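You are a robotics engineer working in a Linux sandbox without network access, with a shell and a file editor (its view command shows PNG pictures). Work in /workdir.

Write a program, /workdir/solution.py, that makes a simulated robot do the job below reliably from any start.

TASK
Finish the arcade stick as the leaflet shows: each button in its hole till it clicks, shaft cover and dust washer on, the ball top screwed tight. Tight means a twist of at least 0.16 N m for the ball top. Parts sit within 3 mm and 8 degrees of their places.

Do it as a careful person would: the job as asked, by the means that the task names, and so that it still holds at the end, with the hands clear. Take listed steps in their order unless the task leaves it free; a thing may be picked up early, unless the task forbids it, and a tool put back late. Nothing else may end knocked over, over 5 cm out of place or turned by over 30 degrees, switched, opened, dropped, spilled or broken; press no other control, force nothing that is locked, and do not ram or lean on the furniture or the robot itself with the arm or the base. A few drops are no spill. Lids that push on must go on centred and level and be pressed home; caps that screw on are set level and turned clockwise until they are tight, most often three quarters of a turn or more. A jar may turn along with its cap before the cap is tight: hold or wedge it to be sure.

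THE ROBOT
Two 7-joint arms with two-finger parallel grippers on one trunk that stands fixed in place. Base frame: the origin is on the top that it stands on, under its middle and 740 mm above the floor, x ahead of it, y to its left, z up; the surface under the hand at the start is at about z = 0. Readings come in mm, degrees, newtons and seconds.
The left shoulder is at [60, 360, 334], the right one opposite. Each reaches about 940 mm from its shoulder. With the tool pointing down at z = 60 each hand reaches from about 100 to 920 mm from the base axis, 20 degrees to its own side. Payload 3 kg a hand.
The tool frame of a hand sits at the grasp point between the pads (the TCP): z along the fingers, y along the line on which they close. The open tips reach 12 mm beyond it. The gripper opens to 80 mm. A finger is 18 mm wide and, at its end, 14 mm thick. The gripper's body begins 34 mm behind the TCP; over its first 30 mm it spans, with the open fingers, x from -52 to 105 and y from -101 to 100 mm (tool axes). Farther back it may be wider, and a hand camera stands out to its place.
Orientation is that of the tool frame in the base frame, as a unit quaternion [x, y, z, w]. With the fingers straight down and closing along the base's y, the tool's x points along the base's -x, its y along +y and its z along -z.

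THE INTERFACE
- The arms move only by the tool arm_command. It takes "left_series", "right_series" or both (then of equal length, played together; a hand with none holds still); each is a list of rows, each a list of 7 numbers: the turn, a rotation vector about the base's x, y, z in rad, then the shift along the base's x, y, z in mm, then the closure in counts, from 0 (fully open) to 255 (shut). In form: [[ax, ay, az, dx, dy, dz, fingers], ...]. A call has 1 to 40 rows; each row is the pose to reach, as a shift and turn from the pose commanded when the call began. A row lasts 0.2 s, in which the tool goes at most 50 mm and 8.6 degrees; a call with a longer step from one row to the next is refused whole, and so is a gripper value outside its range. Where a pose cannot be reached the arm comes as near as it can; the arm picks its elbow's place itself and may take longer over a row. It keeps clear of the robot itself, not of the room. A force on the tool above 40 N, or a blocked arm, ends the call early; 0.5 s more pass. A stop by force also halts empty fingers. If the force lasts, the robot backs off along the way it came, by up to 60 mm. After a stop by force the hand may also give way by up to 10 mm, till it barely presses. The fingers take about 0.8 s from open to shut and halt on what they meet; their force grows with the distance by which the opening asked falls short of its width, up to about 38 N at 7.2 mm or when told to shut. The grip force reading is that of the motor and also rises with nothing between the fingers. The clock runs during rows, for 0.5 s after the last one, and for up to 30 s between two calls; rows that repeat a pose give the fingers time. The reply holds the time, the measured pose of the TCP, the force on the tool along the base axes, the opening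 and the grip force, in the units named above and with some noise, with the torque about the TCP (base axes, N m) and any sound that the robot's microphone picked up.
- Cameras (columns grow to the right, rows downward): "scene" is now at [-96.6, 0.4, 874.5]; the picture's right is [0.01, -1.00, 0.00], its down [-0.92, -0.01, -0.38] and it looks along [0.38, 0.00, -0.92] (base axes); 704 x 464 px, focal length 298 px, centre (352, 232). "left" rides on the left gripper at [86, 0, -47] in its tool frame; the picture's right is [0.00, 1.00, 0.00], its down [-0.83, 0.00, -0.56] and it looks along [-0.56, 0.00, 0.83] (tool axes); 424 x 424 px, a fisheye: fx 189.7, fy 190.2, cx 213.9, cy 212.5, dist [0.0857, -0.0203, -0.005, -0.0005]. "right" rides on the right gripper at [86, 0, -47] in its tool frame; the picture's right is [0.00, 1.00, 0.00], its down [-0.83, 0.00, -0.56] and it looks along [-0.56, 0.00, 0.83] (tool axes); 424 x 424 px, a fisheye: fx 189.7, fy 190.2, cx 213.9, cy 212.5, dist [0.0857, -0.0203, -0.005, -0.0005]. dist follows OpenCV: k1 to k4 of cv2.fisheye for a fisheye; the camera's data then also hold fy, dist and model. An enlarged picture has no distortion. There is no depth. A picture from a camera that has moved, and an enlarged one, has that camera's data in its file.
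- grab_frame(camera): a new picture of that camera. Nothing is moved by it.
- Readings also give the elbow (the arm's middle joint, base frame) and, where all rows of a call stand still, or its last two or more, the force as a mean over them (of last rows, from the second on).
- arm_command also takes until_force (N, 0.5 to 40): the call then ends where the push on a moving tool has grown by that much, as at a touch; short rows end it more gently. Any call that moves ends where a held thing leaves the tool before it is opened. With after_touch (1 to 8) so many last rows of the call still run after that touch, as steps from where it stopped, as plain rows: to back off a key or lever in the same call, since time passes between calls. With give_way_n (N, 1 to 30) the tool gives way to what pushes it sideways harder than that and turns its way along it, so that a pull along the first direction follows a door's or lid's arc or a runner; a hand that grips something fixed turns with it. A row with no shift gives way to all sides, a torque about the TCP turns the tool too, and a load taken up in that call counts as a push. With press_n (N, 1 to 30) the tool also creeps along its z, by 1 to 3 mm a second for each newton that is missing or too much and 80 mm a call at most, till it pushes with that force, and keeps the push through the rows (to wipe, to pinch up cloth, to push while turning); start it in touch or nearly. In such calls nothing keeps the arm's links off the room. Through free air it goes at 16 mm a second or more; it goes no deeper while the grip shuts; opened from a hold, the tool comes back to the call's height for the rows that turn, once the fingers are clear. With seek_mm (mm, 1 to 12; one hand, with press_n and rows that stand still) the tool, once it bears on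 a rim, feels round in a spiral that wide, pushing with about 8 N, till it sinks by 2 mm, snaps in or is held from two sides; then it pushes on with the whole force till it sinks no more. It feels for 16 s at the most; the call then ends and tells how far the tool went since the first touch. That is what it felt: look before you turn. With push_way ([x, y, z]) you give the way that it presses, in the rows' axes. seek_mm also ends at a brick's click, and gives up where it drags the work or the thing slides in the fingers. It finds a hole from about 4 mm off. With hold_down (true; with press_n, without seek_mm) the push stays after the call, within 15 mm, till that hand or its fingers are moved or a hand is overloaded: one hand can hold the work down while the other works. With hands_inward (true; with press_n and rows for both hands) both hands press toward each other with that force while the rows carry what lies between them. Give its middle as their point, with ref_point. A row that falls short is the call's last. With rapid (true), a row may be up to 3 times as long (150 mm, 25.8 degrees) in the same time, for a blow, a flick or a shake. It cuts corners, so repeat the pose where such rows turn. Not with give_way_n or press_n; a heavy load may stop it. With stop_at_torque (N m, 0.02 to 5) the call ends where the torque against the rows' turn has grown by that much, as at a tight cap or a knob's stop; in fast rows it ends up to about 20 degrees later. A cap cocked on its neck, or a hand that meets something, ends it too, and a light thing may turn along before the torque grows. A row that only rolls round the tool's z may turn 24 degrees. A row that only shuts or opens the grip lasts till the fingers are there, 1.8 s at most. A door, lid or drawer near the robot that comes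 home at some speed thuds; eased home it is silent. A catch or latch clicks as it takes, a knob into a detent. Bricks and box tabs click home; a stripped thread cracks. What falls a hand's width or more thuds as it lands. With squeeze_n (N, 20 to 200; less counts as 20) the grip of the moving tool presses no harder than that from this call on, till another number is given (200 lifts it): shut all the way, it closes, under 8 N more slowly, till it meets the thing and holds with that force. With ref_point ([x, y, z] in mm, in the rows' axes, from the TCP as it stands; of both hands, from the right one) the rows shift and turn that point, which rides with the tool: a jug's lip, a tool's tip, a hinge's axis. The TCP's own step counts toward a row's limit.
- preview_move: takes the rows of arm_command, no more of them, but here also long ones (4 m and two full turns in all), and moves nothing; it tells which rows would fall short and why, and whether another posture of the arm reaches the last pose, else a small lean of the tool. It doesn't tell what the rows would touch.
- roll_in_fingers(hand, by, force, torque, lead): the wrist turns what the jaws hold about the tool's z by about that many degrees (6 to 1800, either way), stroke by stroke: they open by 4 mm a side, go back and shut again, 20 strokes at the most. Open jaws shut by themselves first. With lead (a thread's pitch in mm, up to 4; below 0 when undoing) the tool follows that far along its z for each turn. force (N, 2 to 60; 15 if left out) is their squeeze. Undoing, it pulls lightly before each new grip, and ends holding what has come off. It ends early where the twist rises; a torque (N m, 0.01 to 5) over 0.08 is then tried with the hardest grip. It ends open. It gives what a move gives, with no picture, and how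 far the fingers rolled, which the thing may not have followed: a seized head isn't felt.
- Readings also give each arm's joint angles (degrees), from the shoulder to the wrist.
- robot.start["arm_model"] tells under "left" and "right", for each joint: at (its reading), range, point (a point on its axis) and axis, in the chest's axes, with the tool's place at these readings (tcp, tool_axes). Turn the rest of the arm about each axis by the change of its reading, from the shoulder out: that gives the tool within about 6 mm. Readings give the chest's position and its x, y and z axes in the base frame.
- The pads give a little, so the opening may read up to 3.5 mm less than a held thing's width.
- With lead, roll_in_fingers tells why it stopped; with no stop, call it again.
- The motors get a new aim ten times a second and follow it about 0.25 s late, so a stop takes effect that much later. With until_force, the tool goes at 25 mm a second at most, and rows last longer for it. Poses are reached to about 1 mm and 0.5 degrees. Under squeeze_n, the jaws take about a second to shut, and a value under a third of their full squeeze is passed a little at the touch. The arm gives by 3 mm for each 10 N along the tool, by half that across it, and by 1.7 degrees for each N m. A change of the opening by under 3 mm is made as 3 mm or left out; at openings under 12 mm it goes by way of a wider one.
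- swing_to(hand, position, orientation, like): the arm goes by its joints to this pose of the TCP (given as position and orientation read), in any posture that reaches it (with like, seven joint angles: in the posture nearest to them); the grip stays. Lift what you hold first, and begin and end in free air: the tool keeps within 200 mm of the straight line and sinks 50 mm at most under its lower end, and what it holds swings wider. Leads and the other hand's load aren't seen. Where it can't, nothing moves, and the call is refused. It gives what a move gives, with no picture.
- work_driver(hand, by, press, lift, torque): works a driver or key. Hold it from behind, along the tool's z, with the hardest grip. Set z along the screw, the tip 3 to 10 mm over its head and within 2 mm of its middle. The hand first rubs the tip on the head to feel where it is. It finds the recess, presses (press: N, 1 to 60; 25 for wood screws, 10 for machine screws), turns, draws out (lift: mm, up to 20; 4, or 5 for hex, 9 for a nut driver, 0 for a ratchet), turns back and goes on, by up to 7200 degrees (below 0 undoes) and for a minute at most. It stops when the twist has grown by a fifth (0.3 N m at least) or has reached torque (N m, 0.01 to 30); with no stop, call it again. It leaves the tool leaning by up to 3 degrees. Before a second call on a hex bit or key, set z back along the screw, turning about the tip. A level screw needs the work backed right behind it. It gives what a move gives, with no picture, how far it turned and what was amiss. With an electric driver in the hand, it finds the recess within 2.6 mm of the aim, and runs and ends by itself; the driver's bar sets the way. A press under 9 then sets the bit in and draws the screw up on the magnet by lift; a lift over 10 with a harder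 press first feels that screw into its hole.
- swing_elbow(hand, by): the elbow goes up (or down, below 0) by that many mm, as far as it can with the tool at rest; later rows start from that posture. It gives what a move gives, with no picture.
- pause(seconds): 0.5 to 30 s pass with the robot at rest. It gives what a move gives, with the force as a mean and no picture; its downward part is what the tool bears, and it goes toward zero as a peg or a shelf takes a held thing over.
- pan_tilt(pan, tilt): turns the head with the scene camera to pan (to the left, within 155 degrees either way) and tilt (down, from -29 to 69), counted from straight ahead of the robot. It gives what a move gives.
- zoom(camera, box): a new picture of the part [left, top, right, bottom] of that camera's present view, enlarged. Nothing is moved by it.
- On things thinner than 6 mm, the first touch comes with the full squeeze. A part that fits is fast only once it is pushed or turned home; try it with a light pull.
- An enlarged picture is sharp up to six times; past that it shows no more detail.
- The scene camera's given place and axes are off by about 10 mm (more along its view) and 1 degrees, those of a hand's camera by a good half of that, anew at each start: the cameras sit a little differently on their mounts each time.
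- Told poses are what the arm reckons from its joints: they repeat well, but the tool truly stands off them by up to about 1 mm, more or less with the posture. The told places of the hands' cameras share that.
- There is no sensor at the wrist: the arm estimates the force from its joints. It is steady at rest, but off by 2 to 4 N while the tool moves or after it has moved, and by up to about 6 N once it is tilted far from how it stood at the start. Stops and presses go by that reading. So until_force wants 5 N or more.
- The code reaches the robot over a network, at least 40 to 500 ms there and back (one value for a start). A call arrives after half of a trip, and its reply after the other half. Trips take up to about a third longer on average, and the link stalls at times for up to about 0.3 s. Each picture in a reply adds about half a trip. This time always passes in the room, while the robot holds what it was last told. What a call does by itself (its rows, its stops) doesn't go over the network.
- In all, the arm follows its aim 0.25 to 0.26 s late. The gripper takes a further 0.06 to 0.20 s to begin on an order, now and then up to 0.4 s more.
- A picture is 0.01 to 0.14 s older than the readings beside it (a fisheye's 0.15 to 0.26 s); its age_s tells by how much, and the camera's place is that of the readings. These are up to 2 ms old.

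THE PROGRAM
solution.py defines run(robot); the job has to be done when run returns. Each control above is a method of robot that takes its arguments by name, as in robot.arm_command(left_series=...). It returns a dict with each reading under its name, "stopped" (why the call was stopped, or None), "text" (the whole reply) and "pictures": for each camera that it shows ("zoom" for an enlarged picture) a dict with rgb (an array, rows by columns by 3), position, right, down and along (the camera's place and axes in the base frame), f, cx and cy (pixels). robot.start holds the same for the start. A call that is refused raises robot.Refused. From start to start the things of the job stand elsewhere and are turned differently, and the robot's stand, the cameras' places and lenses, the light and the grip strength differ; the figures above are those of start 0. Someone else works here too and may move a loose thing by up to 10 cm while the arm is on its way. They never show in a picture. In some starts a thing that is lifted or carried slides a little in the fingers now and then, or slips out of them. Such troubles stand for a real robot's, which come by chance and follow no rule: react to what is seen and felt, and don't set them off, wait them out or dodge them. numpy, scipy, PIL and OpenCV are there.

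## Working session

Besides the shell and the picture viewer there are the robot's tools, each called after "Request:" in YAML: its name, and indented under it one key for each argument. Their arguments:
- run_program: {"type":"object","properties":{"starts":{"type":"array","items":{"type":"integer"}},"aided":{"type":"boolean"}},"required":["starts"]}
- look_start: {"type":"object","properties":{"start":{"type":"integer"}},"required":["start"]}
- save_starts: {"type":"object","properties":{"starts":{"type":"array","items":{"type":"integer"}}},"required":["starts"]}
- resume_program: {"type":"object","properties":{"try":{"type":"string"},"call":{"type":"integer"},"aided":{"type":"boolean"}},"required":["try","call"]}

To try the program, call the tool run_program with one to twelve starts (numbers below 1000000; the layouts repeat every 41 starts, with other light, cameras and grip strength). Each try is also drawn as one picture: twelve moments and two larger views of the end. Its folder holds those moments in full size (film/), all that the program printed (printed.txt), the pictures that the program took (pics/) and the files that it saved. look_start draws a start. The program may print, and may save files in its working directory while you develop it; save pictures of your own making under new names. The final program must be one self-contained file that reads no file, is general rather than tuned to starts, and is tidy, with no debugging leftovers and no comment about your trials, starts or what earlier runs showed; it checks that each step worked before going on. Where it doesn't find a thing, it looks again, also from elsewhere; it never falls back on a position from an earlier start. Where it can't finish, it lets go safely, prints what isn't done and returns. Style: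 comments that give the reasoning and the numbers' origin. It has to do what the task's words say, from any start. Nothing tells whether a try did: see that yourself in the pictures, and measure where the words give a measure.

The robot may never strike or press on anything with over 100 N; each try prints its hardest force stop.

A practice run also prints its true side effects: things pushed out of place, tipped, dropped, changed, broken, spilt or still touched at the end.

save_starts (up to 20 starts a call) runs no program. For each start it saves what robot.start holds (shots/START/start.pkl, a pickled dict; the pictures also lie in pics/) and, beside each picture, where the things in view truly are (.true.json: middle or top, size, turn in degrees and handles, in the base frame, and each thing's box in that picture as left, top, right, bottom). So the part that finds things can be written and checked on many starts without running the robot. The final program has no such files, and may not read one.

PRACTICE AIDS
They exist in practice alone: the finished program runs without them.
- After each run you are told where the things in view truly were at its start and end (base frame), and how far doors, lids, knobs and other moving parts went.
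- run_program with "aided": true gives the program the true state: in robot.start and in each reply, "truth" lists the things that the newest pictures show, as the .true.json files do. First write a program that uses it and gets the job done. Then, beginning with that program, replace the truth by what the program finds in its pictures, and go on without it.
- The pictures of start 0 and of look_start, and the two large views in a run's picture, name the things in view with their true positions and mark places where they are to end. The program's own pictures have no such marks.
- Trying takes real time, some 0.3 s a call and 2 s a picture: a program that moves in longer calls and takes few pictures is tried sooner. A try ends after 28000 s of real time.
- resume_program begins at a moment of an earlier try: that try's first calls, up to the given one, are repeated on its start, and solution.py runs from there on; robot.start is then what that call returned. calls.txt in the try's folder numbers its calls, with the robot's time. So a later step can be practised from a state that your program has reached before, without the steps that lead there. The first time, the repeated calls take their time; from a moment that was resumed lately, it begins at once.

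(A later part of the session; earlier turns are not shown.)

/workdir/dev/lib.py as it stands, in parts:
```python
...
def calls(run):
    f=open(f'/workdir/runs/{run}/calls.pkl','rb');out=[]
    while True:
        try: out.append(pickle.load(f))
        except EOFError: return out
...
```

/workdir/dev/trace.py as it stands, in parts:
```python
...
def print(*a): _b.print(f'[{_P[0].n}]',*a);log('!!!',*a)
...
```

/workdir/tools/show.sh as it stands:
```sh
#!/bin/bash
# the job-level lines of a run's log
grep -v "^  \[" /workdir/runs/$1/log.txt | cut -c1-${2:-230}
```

```bash
cd /workdir; sed -n 50,88p runs/021_start6/log.txt | cut -c1-200; sed -n 60,80p runs/021_start0/log.txt | cut -c1-420; grep -n "cannot be shown" -B12 runs/021_start6/log.txt | cut -c1-330
```

```text
CHOOSE left [ 249.45 -290.3    29.94] yaw -105 pitch 0.0 cost 1.1 best 1.1 crowd 0.0 way [135, 135, 89]
  [40] 97.3s arm l 10  at [249.2, -290.1, 55.0] f [0.9, -1.8, 1.6] tz 0.33 w 42.9 left joints allow a turn about the tool's z of: [120.0, -10.0]
  [41] 100.0s arm l 10 {'until_force': 8} at [250.2, -290.6, 30.2] f [-0.4, -0.8, 1.5] tz 0.26 w 42.9 left joints allow a turn about the tool's z of: [120.0, -10.0]
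  [42] 101.2s arm l 1 {'squeeze_n': 200} at [250.2, -290.7, 30.4] f [-0.6, -1.3, 1.8] tz 0.25 w 31.6 left joints allow a turn about the tool's z of: [120.0, -10.0]
  [43] 103.5s arm l 8  at [249.8, -290.2, 89.8] f [-0.2, 1.4, -0.9] tz 0.02 w 31.6 left joints allow a turn about the tool's z of: [120.0, -10.0]
  [44] preview l every row is in reach
CHOOSE left [292.35 -51.56  76.25] yaw -105 pitch 0.6 cost 3.5 best 3.5 crowd 0.0 way [135, 135, 105]
  [45] 107.2s arm l 14  at [292.4, -51.7, 105.5] f [-0.3, -0.9, 1.6] tz 0.18 w 31.6 left joints allow a turn about the tool's z of: [210.0, -160.0]
  [46] zoom {'camera': 'left'}
HELD [-0.14 -0.1  16.3 ] axis [ 0.02 -0.01 -1.  ] support 0.84 off [ 0.32  0.31 -0.8 ] true tilt 1
  [47] zoom {'camera': 'left'}
CASE [269.14  35.71  52.5 ] -89.43 moved [-0.4   1.27 -0.  ] support 0.7
  [48] 109.4s arm l 5  at [291.7, -50.5, 87.0] f [-0.6, 0.2, 1.4] tz 0.21 w 31.6 left joints allow a turn about the tool's z of: [210.0, -160.0]
  [49] 112.1s arm l 10 {'until_force': 8} at [291.5, -50.9, 77.0] f [-0.3, -2.9, 1.4] tz 0.24 w 31.6 left joints allow a turn about the tool's z of: [210.0, -200.0]
  [50] 113.1s arm l 1  at [291.5, -49.8, 76.0] f [2.5, -0.4, 0.4] tz 0.23 w 41.5 left joints allow a turn about the tool's z of: [210.0, -200.0]
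  [51] 114.8s arm l 5  at [292.3, -50.4, 101.7] f [0.8, -2.1, 1.3] tz 0.01 w 41.5 left joints allow a turn about the tool's z of: [210.0, -160.0]
  [52] 117.4s arm l 1 {'squeeze_n': 20} at [292.3, -50.5, 101.5] f [0.8, -2.0, 1.2] tz 0.01 w 0.0 left joints allow a turn about the tool's z of: [210.0, -160.0]
  [53] 119.3s arm l 6 {'until_force': 8} at [291.9, -50.1, 82.4] f [1.5, -2.0, 2.7] tz 0.25 w 0.0 left joints allow a turn about the tool's z of: [210.0, -200.0]
  [54] 121.9s arm l 10 {'until_force': 30} at [292.4, -50.4, 74.2] f [-1.9, -0.9, 6.5] tz 0.18 w 0.0 left joints allow a turn about the tool's z of: [210.0, -200.0]
  [55] 123.6s arm l 5  at [291.1, -49.8, 103.2] f [1.3, -0.4, -0.6] tz -0.01 w 0.0 left joints allow a turn about the tool's z of: [210.0, -160.0]
  [56] zoom {'camera': 'left'}
CASE [269.28  35.45  52.5 ] -89.53 moved [ 0.14 -0.26 -0.  ] support 0.68
  [57] zoom {'camera': 'left'}
SEATED red button 1.32 off [-0.03  0.63 -1.4 ] true tilt 0
  [58] 124.9s arm l 1 {'squeeze_n': 20} at [291.1, -49.9, 103.1] f [1.3, -0.4, -0.6] tz 0.01 w 0.0 left joints allow a turn about the tool's z of: [210.0, -160.0]
  [59] 127.0s arm l 7 {'until_force': 8} at [292.6, -49.7, 81.9] f [0.5, -2.9, 0.0] tz 0.32 w 0.0 left joints allow a turn about the tool's z of: [210.0, -200.0]
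  [60] 129.8s arm l 11 {'until_force': 30} at [292.2, -51.1, 74.3] f [-0.8, 4.1, 13.4] tz 0.36 w 0.0 left joints allow a turn about the tool's z of: [210.0, -200.0]
  [61] 131.5s arm l 5  at [291.3, -50.1, 100.7] f [0.6, 1.1, -0.5] tz 0.01 w 0.0 left joints allow a turn about the tool's z of: [210.0, -160.0]
  [62] zoom {'camera': 'left'}
CASE [269.19  35.33  52.5 ] -89.54 moved [-0.08 -0.12 -0.  ] support 0.69
  [63] zoom {'camera': 'left'}
SEATED red button 1.36 off [-0.12  0.51 -1.4 ] true tilt 0
  [64] 132.9s arm l 1 {'squeeze_n': 20} at [291.3, -50.2, 100.7] f [0.6, 1.1, -0.5] tz 0.02 w 0.0 left joints allow a turn about the tool's z of: [210.0, -160.0]
  [65] 134.7s arm l 6 {'until_force': 8} at [292.5, -50.3, 82.6] f [-0.2, -0.2, 1.1] tz 0.24 w 0.0 left joints allow a turn about the tool's z of: [210.0, -200.0]
  [66] 138.2s arm l 14 {'until_force': 30} at [292.2, -50.2, 73.0] f [1.6, 3.0, 12.5] tz 0.21 w 0.0 left joints allow a turn about the tool's z of: [210.0, -200.0] | heard: snap
  [67] 140.1s arm l 6  at [291.3, -50.6, 100.3] f [0.5, -1.2, 1.5] tz -0.01 w 0.0 left joints allow a turn about the tool's z of: [210.0, -160.0]
  [68] zoom {'camera': 'left'}
CASE [269.16  35.55  52.5 ] -89.63 moved [-0.03  0.22  0.  ] support 0.69
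  [69] zoom {'camera': 'left'}
  [47] zoom {'camera': 'right'}
CASE [319.4  -16.13  52.5 ] -89.57 moved [-0.36 -0.82 -0.  ] support 0.82
  [48] 102.9s arm r 5  at [343.5, -101.1, 86.3] f [-1.1, 0.9, -1.0] tz 0.03 w 31.6 right joints allow a turn about the tool's z of: [110.0, -250.0]
  [49] 105.0s arm r 10 {'until_force': 8} at [343.5, -101.1, 80.2] f [-3.0, -0.1, 0.6] tz 0.09 w 31.6 right joints allow a turn about the tool's z of: [110.0, -250.0] | stopped in row 8 (right hand): the force on the tool changed by as much as was asked; the commanded pose now lies on the row's line, as far along as the tool got
  [50] 106.6s arm r 5 {'until_force': 8} at [342.9, -100.4, 76.1] f [-3.5, 3.6, 1.1] tz 0.08 w 31.6 right joints allow a turn about the tool's z of: [110.0, -250.0]
  [51] 107.8s arm r 1  at [342.9, -101.6, 75.0] f [-3.6, 1.0, 1.9] tz 0.11 w 41.7 right joints allow a turn about the tool's z of: [110.0, -250.0]
  [52] 109.4s arm r 5  at [342.6, -101.3, 100.1] f [-0.9, 1.5, -0.9] tz 0.0 w 41.7 right joints allow a turn about the tool's z of: [110.0, -250.0]
  [53] 111.8s arm r 1 {'squeeze_n': 20} at [342.6, -101.2, 100.0] f [-0.9, 1.5, -0.9] tz 0.0 w 0.0 right joints allow a turn about the tool's z of: [110.0, -250.0]
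  [54] 113.5s arm r 6 {'until_force': 8} at [342.1, -102.0, 82.0] f [-4.5, 0.6, -1.1] tz 0.09 w 0.0 right joints allow a turn about the tool's z of: [110.0, -250.0]
  [55] 116.2s arm r 10 {'until_force': 30} at [342.3, -101.9, 74.3] f [-5.0, 0.3, 5.5] tz -0.01 w 0.0 right joints allow a turn about the tool's z of: [110.0, -260.0]
  [56] 117.7s arm r 5  at [342.0, -102.9, 103.9] f [-2.1, 1.3, -0.5] tz -0.07 w 0.0 right joints allow a turn about the tool's z of: [110.0, -250.0]
  [57] zoom {'camera': 'right'}
CASE [319.24 -16.04  52.5 ] -89.59 moved [-0.16  0.09 -0.  ] support 0.83
  [58] zoom {'camera': 'right'}
SEATED red button 1.91 off [-0.14 -0.88 -1.4 ] true tilt 0
  [59] 118.8s arm r 1 {'squeeze_n': 20} at [342.2, -102.8, 104.0] f [-2.1, 1.3, -0.5] tz -0.07 w 0.0 right joints allow a turn about the tool's z of: [110.0, -250.0]
  [60] 120.8s arm r 7 {'until_force': 8} at [341.7, -101.7, 82.2] f [-0.8, 0.1, 0.8] tz 0.11 w 0.0 right joints allow a turn about the tool's z of: [110.0, -250.0]
  [61] 123.8s arm r 12 {'until_force': 30} at [341.4, -101.1, 73.4] f [-4.1, 2.0, -0.2] tz 0.02 w 0.0 right joints allow a turn about the tool's z of: [110.0, -260.0] | heard: snap | stopped in row 12 (right hand): the force on the tool passed its limit at 40 N (the readings are from after the stop); the commanded pose is now the measured one
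  [62] 125.6s arm r 6  at [342.3, -102.0, 104.3] f [-2.2, 0.5, -1.3] tz -0.01 w 0.0 right joints allow a turn about the tool's z of: [110.0, -250.0]
  [63] zoom {'camera': 'right'}
CASE [319.06 -16.2   52.5 ] -89.55 moved [-0.18 -0.16 -0.  ] support 0.81
428-SOCKET (array([-0.02,  0.04, -1.  ]), 177.2) off [ 0.91 -1.55 -0.44] true tilt 175
429-EXAMINE ball top spot off [-1.83  0.21 -1.5 ] true tilt 175 | found ball top [421.91 212.45  15.56] tilt 0.0 off [ 0.91 -1.55 -0.44] true tilt 175 [('red', 0, 0.41), ('bal', 0, 0.84), ('ora', 0, 0.33)]
430-  [307] preview r every row is in reach
431-CHOOSE right [416.42 212.47  22.15] yaw 0 pitch -18.0 cost 419.3 best 331.7 crowd 0.0 way [135, 135, 80]
432-  [308] 625.2s arm r 8  at [416.0, 212.6, 47.4] f [-0.8, -1.0, 1.7] tz 0.08 w 46.1 right joints allow a turn about the tool's z of: [70.0, -280.0]
433-  [309] 627.9s arm r 10 {'until_force': 8} at [416.9, 212.6, 22.5] f [-0.7, -0.6, 1.0] tz 0.11 w 46.1 right joints allow a turn about the tool's z of: [70.0, -280.0]
434-  [310] 629.5s arm r 1 {'squeeze_n': 200} at [416.1, 212.5, 22.4] f [0.2, 0.0, 0.5] tz 0.08 w 32.5 right joints allow a turn about the tool's z of: [70.0, -280.0]
435-  [311] 631.7s arm r 8  at [405.3, 212.4, 80.5] f [-0.7, 0.1, -0.5] tz 0.06 w 32.5 right joints allow a turn about the tool's z of: [70.0, -280.0]
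436-  [312] preview r right hand would fall short: row 4, 5, 6 (row 4: joint 6 at its end (1 is at the shoulder); short by 41.0 mm and 12.0 degrees; another posture of the 
437-  [313] preview r right hand would fall short: row 4, 5, 6 (row 4: joint 6 at its end (1 is at the shoulder); short by 41.0 mm and 12.0 degrees; another posture of the 
438-  [314] preview r right hand would fall short: row 4, 5, 6 (row 4: joint 6 at its end (1 is at the shoulder); short by 42.0 mm and 13.0 degrees; another posture of the 
439-  [315] preview r right hand would fall short: row 4, 5, 6 (row 4: joint 6 at its end (1 is at the shoulder); short by 42.0 mm and 13.0 degrees; another posture of the 
440:!!! Setback: the ball cannot be shown to the other hand
```

```bash
cd /workdir; cat > dev/t11.py <<'E'
import sys;sys.path.insert(0,'dev')
from lib import *
for run in sys.argv[1:]:
    C=calls(run);last={}
    for n,(name,kw,r) in enumerate(C):
        for s in('left','right'):
            if s+'_series' in kw and name=='arm_command' and abs(abs(r[s+'_position'][1])-660)<5:
                print(run,n,s,r[s+'_joint angles'],r[s+'_elbow'])
E
python3 dev/t11.py 021_start6 | sort -k3,3 -s; python3 - <<'E'
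import sys;sys.path.insert(0,'/workdir/dev')
from lib import *
C=calls('021_start6')
print(C[311][2]['right_joint angles'],C[311][2]['right_elbow']);print(C[312][2]['text']);print(C[73][2]['text']);print(C[74][2]['text'])
for j in C[0][2]['arm_model']['right']['joints'] if 'joints' in C[0][2]['arm_model']['right'] else [C[0][2]['arm_model']['right']]: print(j)
print({k:v for k,v in C[0][2]['arm_model']['right'].items() if k!='joints'})
E
```

```text
021_start6 1 left [-27.5, -29.3, -17.5, 136.3, -8.9, 72.1, -20.0] [-28.0, 342.0, 648.3]
021_start6 17 left [-18.3, -30.9, -25.1, 136.0, -13.3, 73.2, -16.2] [-44.0, 363.2, 644.1]
021_start6 71 left [-54.7, -28.0, 5.6, 136.4, 3.1, 71.5, -30.5] [23.2, 293.0, 652.0]
021_start6 129 left [-148.0, 63.6, 125.4, 131.9, -46.8, 95.3, 14.4] [-125.9, 555.9, 516.9]
021_start6 154 left [-150.3, 61.3, 125.8, 132.4, -45.2, 93.2, 13.0] [-127.1, 543.8, 528.0]
021_start6 182 left [-62.6, -28.5, 12.4, 136.2, 6.5, 72.1, -33.6] [39.2, 280.9, 650.0]
021_start6 259 left [-62.5, -28.6, 12.4, 136.5, 6.1, 71.6, -33.7] [39.1, 281.0, 650.0]
021_start6 280 left [-55.6, -28.1, 6.6, 136.6, 3.3, 71.3, -30.9] [25.0, 291.1, 651.0]
021_start6 281 left [-55.6, -28.1, 6.6, 136.6, 3.3, 71.4, -30.9] [25.0, 291.1, 651.0]
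021_start6 316 left [-56.9, -28.2, 7.7, 136.6, 3.8, 71.4, -31.4] [27.1, 289.0, 651.2]
021_start6 335 left [-59.5, -28.3, 9.9, 136.5, 4.8, 71.4, -32.1] [33.1, 284.9, 651.0]
021_start6 344 left [-61.3, -28.5, 11.3, 136.5, 5.8, 71.4, -33.1] [36.1, 282.0, 650.1]
021_start6 355 left [-62.7, -26.9, 13.9, 135.0, 6.9, 71.4, -32.6] [45.0, 288.0, 652.1]
021_start6 356 left [-62.9, -28.6, 12.6, 136.5, 6.5, 71.9, -33.9] [38.8, 279.9, 650.1]
021_start6 372 left [-62.9, -28.6, 12.6, 136.5, 6.5, 71.8, -33.9] [38.8, 279.9, 650.1]
021_start6 382 left [-64.5, -28.8, 14.1, 136.5, 7.1, 71.7, -34.2] [43.1, 277.0, 650.1]
021_start6 393 left [-65.7, -27.3, 16.5, 135.1, 8.0, 71.2, -33.4] [51.0, 281.9, 650.9]
021_start6 394 left [-65.8, -28.9, 15.3, 136.4, 7.6, 71.7, -34.6] [46.1, 275.0, 648.9]
021_start6 410 left [-65.8, -28.9, 15.3, 136.4, 7.6, 71.7, -34.6] [46.1, 275.0, 648.9]
021_start6 420 left [-67.5, -29.4, 16.5, 136.6, 8.7, 71.7, -35.7] [48.9, 272.0, 647.9]
021_start6 431 left [-70.1, -27.8, 20.2, 134.8, 10.0, 71.7, -35.2] [60.0, 276.0, 650.0]
021_start6 432 left [-70.1, -29.5, 18.7, 136.3, 9.6, 72.2, -36.6] [55.2, 269.0, 648.0]
021_start6 448 left [-70.1, -29.5, 18.7, 136.3, 9.6, 72.2, -36.6] [55.2, 269.0, 648.0]
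021_start6 458 left [-71.6, -29.8, 20.1, 136.2, 10.1, 72.4, -37.0] [58.9, 266.1, 646.9]
021_start6 469 left [-72.8, -28.3, 22.5, 134.7, 11.3, 72.2, -36.4] [66.0, 272.0, 648.0]
021_start6 470 left [-74.5, -30.2, 22.4, 136.1, 11.7, 72.8, -38.4] [64.9, 262.2, 646.1]
021_start6 486 left [-74.5, -30.2, 22.4, 136.1, 11.7, 72.8, -38.4] [64.9, 262.2, 646.1]
021_start6 496 left [-76.8, -30.7, 24.3, 136.1, 12.5, 72.9, -39.4] [70.8, 258.2, 644.0]
021_start6 507 left [-78.3, -29.5, 27.0, 134.6, 13.7, 72.7, -38.6] [77.9, 263.1, 645.0]
021_start6 508 left [-78.1, -31.1, 25.3, 136.2, 13.4, 73.0, -40.1] [74.2, 255.2, 642.9]
021_start6 524 left [-78.1, -31.1, 25.3, 136.2, 13.4, 73.0, -40.1] [74.2, 255.2, 642.9]
021_start6 534 left [-82.0, -32.2, 28.6, 136.0, 15.1, 73.6, -41.4] [84.1, 248.9, 640.1]
021_start6 545 left [-84.2, -31.3, 31.9, 134.5, 16.6, 73.3, -41.0] [93.0, 251.9, 640.0]
021_start6 546 left [-84.0, -32.7, 30.2, 135.9, 16.2, 73.7, -42.5] [90.1, 244.8, 637.9]
021_start6 562 left [-84.0, -32.7, 30.2, 135.9, 16.2, 73.7, -42.5] [90.1, 244.8, 637.9]
021_start6 572 left [-88.5, -34.4, 33.6, 135.9, 19.0, 74.7, -45.2] [102.0, 237.0, 634.1]
021_start6 583 left [-90.6, -33.4, 36.7, 134.1, 20.0, 74.9, -44.2] [110.0, 242.0, 634.1]
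021_start6 584 left [-90.1, -34.7, 34.9, 135.6, 19.7, 75.3, -45.5] [107.0, 236.0, 632.1]
021_start6 600 left [-90.1, -34.7, 34.9, 135.6, 19.7, 75.3, -45.5] [107.0, 236.0, 632.1]
021_start6 610 left [-95.0, -37.0, 38.4, 135.6, 22.9, 76.1, -48.2] [122.9, 226.8, 625.0]
021_start6 621 left [-95.7, -35.9, 40.7, 133.9, 23.0, 75.9, -46.7] [126.9, 232.0, 627.0]
021_start6 622 left [-95.1, -37.1, 38.7, 135.5, 22.5, 76.2, -48.2] [124.0, 226.1, 625.0]
021_start6 638 left [-95.1, -37.1, 38.7, 135.5, 22.5, 76.2, -48.2] [124.0, 226.1, 625.0]
021_start6 648 left [-98.6, -38.3, 41.2, 135.0, 24.4, 77.4, -49.7] [136.0, 221.9, 620.1]
021_start6 659 left [-98.3, -37.2, 42.4, 134.0, 24.8, 76.6, -48.1] [135.9, 226.9, 623.0]
021_start6 660 left [-97.7, -38.3, 40.5, 135.4, 24.3, 76.9, -49.5] [133.0, 222.1, 621.0]
021_start6 676 left [-97.7, -38.3, 40.5, 135.4, 24.3, 76.9, -49.5] [133.0, 222.1, 621.0]
021_start6 686 left [-99.7, -39.2, 41.6, 135.2, 25.8, 77.6, -51.5] [140.2, 219.0, 617.9]
021_start6 697 left [-100.3, -38.2, 43.7, 133.8, 26.4, 77.2, -49.6] [142.0, 224.0, 619.2]
021_start6 698 left [-99.7, -39.2, 41.6, 135.2, 25.8, 77.5, -50.9] [139.9, 220.1, 617.9]
021_start6 714 left [-99.7, -39.2, 41.6, 135.2, 25.8, 77.5, -50.9] [139.9, 220.1, 617.9]
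021_start6 2 right [6.8, -41.2, -43.9, 135.0, -27.7, 78.7, -3.3] [-95.2, -436.1, 610.9]
021_start6 32 right [-15.6, -24.6, -24.4, 131.6, -10.5, 71.2, -15.1] [-10.0, -376.0, 653.0]
021_start6 33 right [-18.3, -31.1, -25.0, 136.3, -13.3, 72.8, -16.5] [-45.0, -362.0, 643.0]
021_start6 104 right [-69.4, -29.4, 18.3, 136.2, 9.0, 72.3, -36.3] [54.1, -269.0, 648.1]
021_start6 209 right [-72.7, -18.8, 29.3, 125.9, 9.9, 71.0, -28.0] [88.8, -316.0, 655.8]
021_start6 210 right [-73.5, -30.1, 21.5, 136.2, 11.4, 72.6, -38.2] [63.0, -262.9, 646.1]
021_start6 228 right [-150.9, 61.0, 125.9, 132.7, -45.0, 92.5, 12.5] [-127.9, -540.9, 529.8]
021_start6 302 right [-151.0, 60.9, 126.0, 132.8, -45.2, 92.4, 12.6] [-128.0, -541.0, 529.9]
021_start6 325 right [-150.0, 61.9, 125.7, 132.5, -45.8, 93.3, 12.9] [-127.9, -546.0, 524.8]
021_start6 332 right [-150.0, 61.9, 125.7, 132.5, -45.8, 93.3, 12.9] [-127.9, -546.0, 524.8]
021_start6 349 right [-150.0, 61.7, 125.8, 132.5, -45.7, 93.4, 13.5] [-128.0, -546.1, 526.0]
021_start6 373 right [-150.0, 61.8, 125.8, 132.5, -45.8, 93.4, 13.5] [-128.0, -546.1, 526.0]
021_start6 387 right [-149.8, 61.7, 125.8, 132.3, -45.7, 93.7, 12.7] [-127.0, -547.3, 526.3]
021_start6 411 right [-149.7, 61.7, 125.8, 132.3, -45.8, 93.7, 12.7] [-127.0, -547.3, 526.3]
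021_start6 425 right [-150.1, 61.4, 125.8, 132.3, -45.5, 93.5, 12.5] [-127.0, -545.0, 527.9]
021_start6 449 right [-150.1, 61.4, 125.8, 132.3, -45.5, 93.5, 12.5] [-127.1, -544.8, 527.0]
021_start6 463 right [-150.0, 61.7, 125.8, 132.4, -45.6, 93.4, 13.3] [-128.0, -545.9, 525.9]
021_start6 487 right [-150.0, 61.7, 125.8, 132.4, -45.6, 93.4, 13.2] [-128.0, -545.9, 525.9]
021_start6 501 right [-150.3, 61.3, 125.8, 132.5, -45.5, 93.1, 13.1] [-128.0, -544.0, 528.1]
021_start6 525 right [-150.3, 61.3, 125.8, 132.5, -45.5, 93.1, 13.1] [-128.0, -543.9, 528.1]
021_start6 539 right [-149.8, 61.4, 125.7, 132.2, -45.6, 93.6, 12.8] [-126.0, -546.1, 528.1]
021_start6 563 right [-150.3, 60.9, 125.8, 132.2, -45.2, 93.2, 12.5] [-126.0, -542.9, 530.0]
021_start6 577 right [-150.1, 61.4, 125.7, 132.4, -45.5, 93.5, 12.6] [-127.0, -545.0, 527.8]
021_start6 601 right [-150.0, 61.4, 125.7, 132.4, -45.5, 93.5, 12.6] [-127.0, -545.0, 527.8]
021_start6 615 right [-150.4, 61.5, 125.9, 132.5, -45.4, 93.1, 12.9] [-128.0, -543.9, 526.9]
021_start6 639 right [-150.3, 61.5, 125.9, 132.5, -45.4, 93.1, 12.9] [-128.0, -543.9, 526.9]
021_start6 653 right [-150.3, 61.4, 125.8, 132.4, -45.3, 93.2, 12.5] [-127.9, -544.0, 527.9]
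021_start6 677 right [-150.3, 61.4, 125.8, 132.4, -45.3, 93.2, 12.5] [-127.9, -544.0, 527.9]
021_start6 691 right [-150.3, 60.9, 125.9, 132.5, -45.5, 93.2, 12.4] [-125.9, -543.2, 530.0]
021_start6 715 right [-150.3, 60.9, 125.9, 132.4, -45.5, 93.2, 12.4] [-125.9, -543.2, 530.0]
[-86.7, -44.7, 146.1, 106.0, 12.9, 28.3, 57.9] [90.2, -87.0, 510.0]
right hand would fall short: row 4, 5, 6 (row 4: joint 6 at its end (1 is at the shoulder); short by 41.0 mm and 12.0 degrees; another posture of the arm reaches the last pose)
right hand would fall short: row 7, 8 (row 7: the arm would meet the robot's body; short by 27.0 mm and 0.0 degrees; no clear posture reaches the last pose from here; it does with the tool turned by [0.0, 15.0, 0.0] degrees about the base axes)
right hand would fall short: row 6, 7, 8 (row 6: the arm would meet the other arm; short by 41.0 mm and 0.0 degrees; no clear posture reaches the last pose from here; it does with the tool turned by [0.0, 15.0, 0.0] degrees about the base axes)
{'at': [30.71, 23.2, 4.72, 85.38, -1.9, 71.5, 35.64], 'range': [[-164.0, 164.0], [-99.0, 99.0], [-164.0, 164.0], [6.0, 174.0], [-164.0, 164.0], [-33.0, 179.0], [-209.0, 119.0]], 'point': [[60.0, -360.0, 0.0], [60.0, -360.0, 0.0], [167.0, -296.4, 290.5], [228.6, -252.0, 258.1], [547.3, -26.7, 214.4], [547.3, -26.7, 214.4], [618.7, 24.7, 107.4]], 'axis': [[0.0, 0.0, 1.0], [-0.5106, 0.8598, 0.0], [0.3388, 0.2012, 0.9191], [-0.574, 0.8182, 0.0324], [0.7704, 0.553, -0.3174], [-0.5828, 0.8126, 0.001], [-0.0007, 0.0007, -1.0]], 'slides': [False, False, False, False, False, False, False], 'tcp': [618.6, 24.7, 7.4], 'tool_axes': [[-1.0, -0.0002, 0.0007], [-0.0002, 1.0, 0.0007], [-0.0007, 0.0007, -1.0]]}
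{'at': [30.71, 23.2, 4.72, 85.38, -1.9, 71.5, 35.64], 'range': [[-164.0, 164.0], [-99.0, 99.0], [-164.0, 164.0], [6.0, 174.0], [-164.0, 164.0], [-33.0, 179.0], [-209.0, 119.0]], 'point': [[60.0, -360.0, 0.0], [60.0, -360.0, 0.0], [167.0, -296.4, 290.5], [228.6, -252.0, 258.1], [547.3, -26.7, 214.4], [547.3, -26.7, 214.4], [618.7, 24.7, 107.4]], 'axis': [[0.0, 0.0, 1.0], [-0.5106, 0.8598, 0.0], [0.3388, 0.2012, 0.9191], [-0.574, 0.8182, 0.0324], [0.7704, 0.553, -0.3174], [-0.5828, 0.8126, 0.001], [-0.0007, 0.0007, -1.0]], 'slides': [False, False, False, False, False, False, False], 'tcp': [618.6, 24.7, 7.4], 'tool_axes': [[-1.0, -0.0002, 0.0007], [-0.0002, 1.0, 0.0007], [-0.0007, 0.0007, -1.0]]}
```

```bash
cd /workdir; python3 - <<'E'
import sys;sys.path.insert(0,'/workdir/dev')
from lib import *
C=calls('021_start6')
print(C[325][0],C[325][2].keys(),C[325][2].get('pictures',{}).keys())
print(C[325][2]['text'])
E
grep -n "stopped in row" runs/021_start*/log.txt | grep -v "as much as was asked" | cut -c1-150; tools/show.sh 021_start17 220 | sed -n 20,75p
```

```text
arm_command dict_keys(['stopped', 'text', 'time_s', 'left_position', 'left_orientation', 'left_force', 'left_mean force', 'left_ft_torque', 'left_gripper_width', 'left_finger_force', 'left_joint angles', 'left_elbow', 'right_position', 'right_orientation', 'right_force', 'right_mean force', 'right_ft_torque', 'right_gripper_width', 'right_finger_force', 'right_joint angles', 'right_elbow', "right joints allow a turn about the tool's z of", 'chest position', 'chest axes', 'head pan, tilt', 'truth', 'pictures']) dict_keys([])
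time_s: 652.6
left_position: [330.2, 659.4, 400.2]
left_orientation: [-0.173, 0.985, 0.0, 0.0]
left_force: [-0.7, -0.7, 2.2]
left_mean force: [-0.72, -0.68, 2.24]
left_ft_torque: [0.13, 0.04, 0.15]
left_gripper_width: 22.0
left_finger_force: 0.0
left_joint angles: [-56.9, -28.2, 7.6, 136.5, 3.8, 71.4, -31.4]
left_elbow: [27.1, 289.0, 651.2]
right_position: [329.9, -660.4, 399.4]
right_orientation: [0.171, 0.985, 0.001, 0.002]
right_force: [-0.9, 0.6, -1.2]
right_mean force: [-0.72, 0.21, -1.01]
right_ft_torque: [-0.04, 0.06, -0.2]
right_gripper_width: 42.3
right_finger_force: 0.0
right_joint angles: [-150.0, 61.9, 125.7, 132.5, -45.8, 93.3, 12.9]
right_elbow: [-127.9, -546.0, 524.8]
right joints allow a turn about the tool's z of: [110.0, -240.0]
chest position: [0.1, -0.1, 333.9]
chest axes: [[1.0, 0.0, 0.0], [0.0, 1.0, 0.0], [0.0, 0.0, 1.0]]
head pan, tilt: [-3.8, 67.2]
runs/021_start0/log.txt:77:  [61] 123.8s arm r 12 {'until_force': 30} at [341.4, -101.1, 73.4] f [-4.1, 2.0, -0.2] tz 0.02 w 0.0 right joints allow a 
runs/021_start0/log.txt:438:  [316] 675.4s arm l 27  at [561.7, 500.2, 101.7] f [-1.7, -1.2, 1.0] tz 0.19 w 37.0 left joints allow a turn about the to
runs/021_start0/log.txt:487:  [354] 778.1s arm l 28  at [593.0, 523.5, 123.6] f [-0.1, 0.9, 1.1] tz 0.03 w 36.4 left joints allow a turn about the too
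runs/021_start0/log.txt:536:  [392] 878.3s arm l 28  at [596.6, 538.8, 123.4] f [-1.7, 1.1, 7.2] tz 0.28 w 36.7 left joints allow a turn about the too
runs/021_start0/log.txt:642:  [475] 1100.1s arm r 26  at [598.4, 66.2, 120.3] f [-3.0, -1.7, 1.2] tz -0.03 w 36.4 right joints allow a turn about the 
runs/021_start0/log.txt:691:  [513] 1205.8s arm l 28  at [600.8, 147.0, 129.9] f [-5.5, -0.3, 5.0] tz 0.35 w 36.7 left joints allow a turn about the t
runs/021_start0/log.txt:797:  [596] 1431.5s arm r 23  at [593.3, -97.7, 106.8] f [-3.9, -1.7, 3.7] tz -0.04 w 36.7 right joints allow a turn about the
runs/021_start17/log.txt:77:  [61] 125.8s arm r 11 {'until_force': 30} at [291.5, -101.2, 73.1] f [-0.8, -0.5, 0.9] tz 0.2 w 0.0 right joints allow a 
runs/021_start9/log.txt:471:  [334] 623.6s arm r 19  at [350.0, -207.8, 82.3] f [-1.2, -0.2, -0.3] tz 0.03 w 0.0 right joints allow a turn about the t
runs/021_start9/log.txt:588:  [415] 791.1s arm l 3 {'press_n': 8, 'seek_mm': 4, 'push_way': [0, 0, -1]} at [211.4, 11.9, 78.9] f [0.8, 0.1, 0.2] tz 0.
runs/021_start9/log.txt:993:  [746] 1424.4s arm l 28  at [576.6, 504.9, 127.3] f [1.5, 0.4, 1.4] tz 0.01 w 44.6 left joints allow a turn about the too
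SURVEY red(151,-211) red(305,-315) red(414,26) yel(239,213) gre(415,-154) blu(85,-167) blu(378,-359) dus(333,224) sha(355,269) sha(426,477) sha(428,351) board [333.08 224.12  -0.  ]
LOCATE [238.98 213.41  14.5 ] 1.15 alone 1.0 (0, 10.0)
CHOOSE right [238.98 213.41  30.2 ] yaw 60 pitch 0.0 cost 9.2 best 8.3 crowd 0.0 way [400, 400, 135, 135, 90]
EXAMINE yellow button spot off [-3.02 -1.59  0.5 ] true tilt 0 | found yellow button [241.55 214.6   14.23] tilt 0.8 off [-0.45 -0.4   0.23] true tilt 0 [('yel', 0, 0.74)]
CHOOSE right [241.49 214.52  29.92] yaw 60 pitch 0.0 cost 1.0 best 1.0 crowd 0.0 way [135, 135, 89]
CHOOSE right [293.09 -65.08  76.09] yaw 60 pitch 0.5 cost 4.5 best 4.5 crowd 0.0 way [135, 135, 105]
HELD [ 0.12  0.2  16.2 ] axis [ 0.02  0.   -1.  ] support 0.86 off [-0.37 -0.14 -0.4 ] true tilt 1
CASE [269.57 -16.09  52.5 ] -89.77 moved [ 0.75  0.16 -0.  ] support 0.8
CASE [269.53 -16.19  52.5 ] -89.78 moved [-0.04 -0.1  -0.  ] support 0.8
SEATED yellow button 0.9 off [-0.27 -1.09 -1.4 ] true tilt 0
=== STEP 2 blue button
SURVEY red(151,-211) red(305,-316) red(414,26) gre(416,-154) blu(84,-167) blu(378,-359) dus(333,224) sha(356,269) sha(426,477) sha(428,351) board [333.08 224.12  -0.  ]
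LOCATE [  84.46 -166.63   14.5 ] 1.26 alone 1.0 (0, 10.0)
CHOOSE left [  89.08 -163.96   29.25] yaw 30 pitch 12.0 cost 63.4 best 8.5 crowd 0.0 way [400, 400, 135, 135, 88]
EXAMINE blue button spot off [ 1.46 -1.63  0.5 ] true tilt 0 | found blue button [  83.63 -164.82   14.03] tilt 1.6 off [0.63 0.18 0.03] true tilt 0 [('blu', 0, 0.85)]
CHOOSE left [  88.55 -163.58   28.99] yaw -165 pitch -9.0 cost 64.7 best 4.8 crowd 0.0 way [135, 135, 135, 135, 88]
EXAMINE blue button spot off [ 1.46 -1.63  0.5 ] true tilt 0 | found blue button [  83.56 -164.37   14.2 ] tilt 0.5 off [0.56 0.63 0.2 ] true tilt 0 [('blu', 0, 0.83)]
CHOOSE left [  84.06 -164.25   29.98] yaw 15 pitch 12.0 cost 37.5 best 0.9 crowd 0.0 way [135, 135, 135, 135, 89]
EXAMINE blue button spot off [ 1.46 -1.63  0.5 ] true tilt 0 | found blue button [  83.64 -164.75   14.  ] tilt 1.6 off [0.64 0.25 0.  ] true tilt 0 [('blu', 0, 0.86)]
CHOOSE left [  88.52 -163.47   28.97] yaw -165 pitch -9.0 cost 63.7 best 4.3 crowd 0.0 way [135, 135, 135, 135, 88]
EXAMINE blue button spot off [ 1.46 -1.63  0.5 ] true tilt 0 | found blue button [  83.62 -164.34   14.22] tilt 0.6 off [0.62 0.66 0.22] true tilt 0 [('blu', 0, 0.84)]
CHOOSE left [  84.12 -164.21   30.  ] yaw 15 pitch 12.0 cost 37.4 best 0.8 crowd 0.0 way [135, 135, 135, 135, 89]
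EXAMINE blue button spot off [ 1.46 -1.63  0.5 ] true tilt 0 | found blue button [  83.45 -164.95   14.03] tilt 1.6 off [0.45 0.05 0.03] true tilt 0 [('blu', 0, 0.86)]
!!! Setback: the views of the blue button disagree
=== STEP 2 blue button
SURVEY red(151,-211) red(305,-316) red(414,26) gre(416,-154) blu(84,-167) blu(378,-359) dus(333,224) sha(356,269) dus(419,471) sha(428,351) board [333.07 224.06  -0.  ]
LOCATE [ 378.38 -359.4    14.5 ] 1.23 alone 1.0 (0, 10.0)
CHOOSE right [ 378.82 -359.4    30.28] yaw 0 pitch 12.0 cost 12.7 best 12.7 crowd 0.0 way [400, 135, 89]
EXAMINE blue button spot off [ 2.38 -1.4   0.5 ] true tilt 0 | found blue button [ 376.   -358.25   14.06] tilt 1.4 off [-0.   -0.25  0.06] true tilt 0 [('blu', 0, 0.82)]
CHOOSE right [ 376.13 -358.23   29.8 ] yaw 0 pitch 9.0 cost 12.5 best 12.5 crowd 0.0 way [135, 135, 89]
!!! Setback: the blue button is not between the fingers
=== STEP 2 blue button
SURVEY red(151,-211) red(305,-315) red(414,26) gre(416,-154) blu(85,-167) blu(367,-458) dus(333,224) sha(356,269) sha(426,477) sha(428,351) board [333.09 224.14  -0.  ]
LOCATE [ 366.85 -457.76   14.5 ] 1.23 alone 1.0 (0, 10.0)
CHOOSE right [ 367.28 -457.87   30.28] yaw 165 pitch -12.0 cost 28.3 best 10.9 crowd 0.0 way [399, 135, 89]
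EXAMINE blue button spot off [ 1.85 -1.76  0.5 ] true tilt 0 | found blue button [ 364.49 -455.76   14.15] tilt 0.8 off [-0.51  0.24  0.15] true tilt 0 [('blu', 0, 0.81)]
CHOOSE right [ 364.99 -455.95   29.93] yaw 165 pitch -12.0 cost 22.9 best 10.2 crowd 0.0 way [135, 135, 89]
CHOOSE right [281.14 -28.26  76.56] yaw 165 pitch -11.2 cost 7.2 best 7.2 crowd 0.0 way [300, 300, 105]
HELD [ 3.14  0.03 16.49] axis [-0.17  0.02 -0.99] support 0.86 off [-0.75  0.01 -0.18] true tilt 1
CASE [270.   -15.51  52.5 ] -89.76 moved [0.46 0.68 0.  ] support 0.7
CASE [270.22 -15.32  52.5 ] -89.79 moved [ 0.22  0.19 -0.  ] support 0.76
SEATED blue button 0.68 off [ 0.27 -0.28 -1.4 ] true tilt 0
=== STEP 3 blue button
SURVEY red(151,-211) red(305,-315) red(414,26) gre(416,-154) blu(84,-167) dus(333,224) sha(356,269) sha(426,477) sha(428,351) board [333.12 224.08  -0.  ]
LOCATE [  84.46 -166.63   14.5 ] 1.26 alone 1.0 (0, 10.0)
CHOOSE left [  89.08 -163.96   29.25] yaw 30 pitch 12.0 cost 63.4 best 8.5 crowd 0.0 way [399, 399, 135, 135, 88]
EXAMINE blue button spot off [ 1.46 -1.63  0.5 ] true tilt 0 | found blue button [  83.55 -164.85   14.07] tilt 1.6 off [0.55 0.15 0.07] true tilt 0 [('blu', 0, 0.83)]
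CHOOSE left [  88.46 -163.61   29.03] yaw -165 pitch -9.0 cost 64.7 best 4.8 crowd 0.0 way [135, 135, 135, 135, 88]
EXAMINE blue button spot off [ 1.46 -1.63  0.5 ] true tilt 0 | found blue button [  83.54 -164.55   14.12] tilt 0.6 off [0.54 0.45 0.12] true tilt 0 [('blu', 0, 0.83)]
CHOOSE left [  84.05 -164.43   29.9 ] yaw 15 pitch 12.0 cost 37.4 best 0.9 crowd 0.0 way [135, 135, 135, 135, 89]
EXAMINE blue button spot off [ 1.46 -1.63  0.5 ] true tilt 0 | found blue button [  83.28 -164.76   14.07] tilt 1.4 off [0.28 0.24 0.07] true tilt 0 [('blu', 0, 0.86)]
CHOOSE left [  84.96 -164.83   30.31] yaw 0 pitch 36.0 cost 57.9 best 4.0 crowd 0.0 way [135, 135, 83]
EXAMINE blue button spot off [ 1.46 -1.63  0.5 ] true tilt 0 | found blue button [  83.6  -164.77   14.25] tilt 0.2 off [0.6  0.23 0.25] true tilt 0 [('blu', 0, 0.97)]
CHOOSE left [  84.05 -164.66   30.03] yaw 15 pitch 12.0 cost 34.3 best 1.2 crowd 0.0 way [135, 135, 89]
EXAMINE blue button spot off [ 1.46 -1.63  0.5 ] true tilt 0 | found blue button [  83.52 -164.91   14.04] tilt 1.5 off [0.52 0.09 0.04] true tilt 0 [('blu', 0, 0.87)]
!!! Setback: the views of the blue button disagree
```

```bash
cd /workdir; sed -n 545,610p runs/021_start9/log.txt | sed 's/ \(left\|right\) joints allow a turn about the tool.s z of: \[[^]]*\]//' | cut -c1-250
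```

```text
LOCATE [459.73 192.64  13.5 ] 0.9 alone 1.0 (0, 10.0)
  [385] preview l every row is in reach
CHOOSE left [459.42 192.56  27.55] yaw 15 pitch -9.0 cost 19.6 best 5.0 crowd 0.0 way [399, 300, 87]
  [386] 736.8s arm l 23  at [453.6, 190.3, 87.4] f [0.3, -0.1, -0.5] tz 0.13 w 23.0
  [387] zoom {'camera': 'left'}
EXAMINE shaft cover spot off [ 3.73  0.64 -0.5 ] true tilt 0 | found shaft cover [457.28 192.03  13.37] tilt 0.7 off [ 1.28  0.03 -0.63] true tilt 0 [('sha', 0, 0.82)]
  [388] preview l every row is in reach
CHOOSE left [457.07 192.21  27.42] yaw -30 pitch -9.0 cost 10.7 best 0.8 crowd 0.0 way [135, 135, 86]
  [389] 741.7s arm l 15  at [452.9, 195.4, 87.2] f [1.3, -0.6, -1.1] tz 0.25 w 23.0
  [390] zoom {'camera': 'left'}
EXAMINE shaft cover spot off [ 3.73  0.64 -0.5 ] true tilt 0 | found shaft cover [456.91 191.53  13.31] tilt 0.7 off [ 0.91 -0.47 -0.69] true tilt 0 [('sha', 0, 0.82)]
  [391] preview l every row is in reach
CHOOSE left [456.69 191.65  27.35] yaw -30 pitch -9.0 cost 10.8 best 0.9 crowd 0.0 way [135, 135, 86]
  [392] 745.1s arm l 8  at [456.7, 191.6, 52.3] f [-1.1, -1.3, -0.5] tz 0.12 w 23.0
  [393] 747.8s arm l 10 {'until_force': 8} at [456.8, 191.3, 27.1] f [1.6, -0.2, -0.6] tz 0.23 w 23.0
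  [394] 749.2s arm l 1 {'squeeze_n': 20} at [456.8, 191.3, 27.1] f [1.6, -0.1, -0.9] tz 0.21 w 12.1
  [395] 751.4s arm l 8  at [451.7, 194.7, 87.1] f [0.5, -0.5, -0.6] tz 0.22 w 12.0
  [396] preview l every row is in reach
CHOOSE left [213.6   10.17  79.82] yaw -165 pitch -9.6 cost 45.9 best 5.9 crowd 0.0 way [300, 300, 138]
  [397] 759.1s arm l 34  at [213.8, 9.7, 139.3] f [0.6, 0.6, -0.4] tz 0.12 w 12.0
  [398] zoom {'camera': 'left'}
HELD [ 1.8  -0.51 13.52] axis [-0.18 -0.   -0.98] support 0.9 off [-0.88  0.15  0.68] true tilt 1
  [399] zoom {'camera': 'left'}
CASE [287.46  30.59  52.5 ] 8.45 moved [-2.03  1.26  0.  ] support 0.7
  [400] 761.2s arm l 5  at [212.3, 11.0, 120.0] f [-0.6, 0.0, 0.1] tz 0.14 w 12.0
  [401] 764.9s arm l 35 {'until_force': 8} at [212.1, 12.0, 105.4] f [-0.8, 0.2, 0.0] tz 0.08 w 12.1 | stopped in row 15 (left hand): the force on the tool changed by as much as was asked; the commanded pose now lies on the row's line, as far along a
  [402] 766.3s arm l 23 {'until_force': 8} at [212.0, 11.9, 105.4] f [0.0, 0.9, 0.0] tz 0.1 w 12.1 | stopped in row 3 (left hand): the force on the tool changed by as much as was asked; the commanded pose now lies on the row's line, as far along as t
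  [403] 768.3s arm l 7  at [212.7, 10.4, 138.8] f [2.0, -0.4, -0.8] tz 0.0 w 12.1
  [404] zoom {'camera': 'left'}
HELD [ 1.84 -0.65 13.46] axis [-0.19  0.   -0.98] support 0.83 off [-0.11  0.92  0.23] true tilt 2
  [405] zoom {'camera': 'left'}
CASE [287.6   30.62  52.5 ] 8.42 moved [0.14 0.03 0.  ] support 0.7
  [406] 770.4s arm l 5  at [212.7, 10.2, 121.0] f [-0.4, -1.6, -0.2] tz 0.02 w 12.1
  [407] 773.8s arm l 36 {'until_force': 8} at [212.5, 10.6, 107.1] f [1.1, -0.8, 0.8] tz 0.26 w 12.1 | stopped in row 14 (left hand): the force on the tool changed by as much as was asked; the commanded pose now lies on the row's line, as far along a
  [408] 775.2s arm l 24 {'until_force': 8} at [212.6, 10.3, 107.0] f [1.1, -0.8, -0.3] tz 0.07 w 12.1 | stopped in row 4 (left hand): the force on the tool changed by as much as was asked; the commanded pose now lies on the row's line, as far along a
  [409] 777.3s arm l 7  at [211.9, 11.2, 138.1] f [-1.5, -0.2, -1.1] tz 0.07 w 12.1
  [410] zoom {'camera': 'left'}
HELD [ 1.79 -0.69 13.43] axis [-0.19  0.01 -0.98] support 0.81 off [-0.98 -0.36 -0.43] true tilt 2
  [411] zoom {'camera': 'left'}
CASE [287.3   30.39  52.5 ] 8.44 moved [-0.3  -0.23  0.  ] support 0.71
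  [412] 779.4s arm l 5  at [212.3, 10.1, 120.7] f [0.6, -0.3, 1.3] tz 0.2 w 12.1
  [413] 783.2s arm l 36 {'until_force': 8} at [213.1, 10.1, 107.2] f [0.3, -0.2, 0.5] tz 0.15 w 12.1 | stopped in row 16 (left hand): the force on the tool changed by as much as was asked; the commanded pose now lies on the row's line, as far along a
  [414] 784.5s arm l 25 {'until_force': 8} at [213.2, 10.0, 107.2] f [0.3, 0.2, 0.0] tz 0.13 w 12.0 | stopped in row 4 (left hand): the force on the tool changed by as much as was asked; the commanded pose now lies on the row's line, as far along as 
  [415] 791.1s arm l 3 {'press_n': 8, 'seek_mm': 4, 'push_way': [0, 0, -1]} at [211.4, 11.9, 78.9] f [0.8, 0.1, 0.2] tz 0.14 w 11.8 | the left tool went since the first touch: [-1.1, 1.9, -28.1] | stopped in row 3 (left hand): it sank and bears again
  [416] 792.1s arm l 1  at [211.4, 11.9, 78.9] f [0.6, -0.3, -1.3] tz 0.15 w 21.8
  [417] 794.1s arm l 7  at [211.8, 12.3, 128.4] f [0.0, -1.0, -0.3] tz 0.0 w 21.8
  [418] zoom {'camera': 'left'}
CASE [287.45  30.54  52.5 ] 8.24 moved [0.15 0.15 0.  ] support 0.74
  [419] zoom {'camera': 'left'}
SEATED shaft cover -0.35 off [ 0.4  -0.56  0.  ] true tilt 0
=== STEP 8 dust washer
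  [420] preview l every row is in reach
  [421] 803.6s arm l 40  at [329.4, 659.5, 400.1] f [0.3, 0.1, 0.2] tz 0.16 w 21.8
  [422] 804.8s arm l 3  at [329.5, 659.8, 400.2] f [0.8, -0.4, 0.7] tz 0.12 w 21.8
  [423] zoom {'camera': 'scene'}
SURVEY red(109,251) dus(341,243) dus(482,472) sha(490,392) board [340.66 243.09  -0.  ]
LOCATE [341.17 243.07  23.  ] 1.27 alone 1.0 (22.0, 10.0, 0)
  [424] preview r every row is in reach
CHOOSE right [341.22 242.86  31.02] yaw 105 pitch -6.0 cost 13.0 best 8.2 crowd 0.0 way [399, 399, 135, 135, 90]
  [425] 814.5s arm r 37  at [341.7, 239.0, 90.6] f [-0.8, -0.7, -0.2] tz -0.02 w 48.1
  [426] zoom {'camera': 'right'}
EXAMINE dust washer spot off [2.17 0.07 0.  ] true tilt 0 | found dust washer [339.06 243.25  23.1 ] tilt 0.2 off [0.06 0.25 0.1 ] true tilt 0 [('dus', 22.0, 0.96), ('dus', 10.0, 0.28), ('dus', 0, 0.2)]
  [427] preview r every row is in reach
CHOOSE right [339.11 243.04  31.12] yaw 105 pitch -6.0 cost 3.2 best 0.6 crowd 0.0 way [135, 135, 90]
  [428] 817.9s arm r 8  at [339.0, 243.2, 56.2] f [-0.7, -0.5, 0.1] tz 0.18 w 48.1
  [429] 820.8s arm r 10 {'until_force': 8} at [340.0, 243.2, 31.2] f [-0.3, 0.9, 0.1] tz 0.14 w 48.1
```

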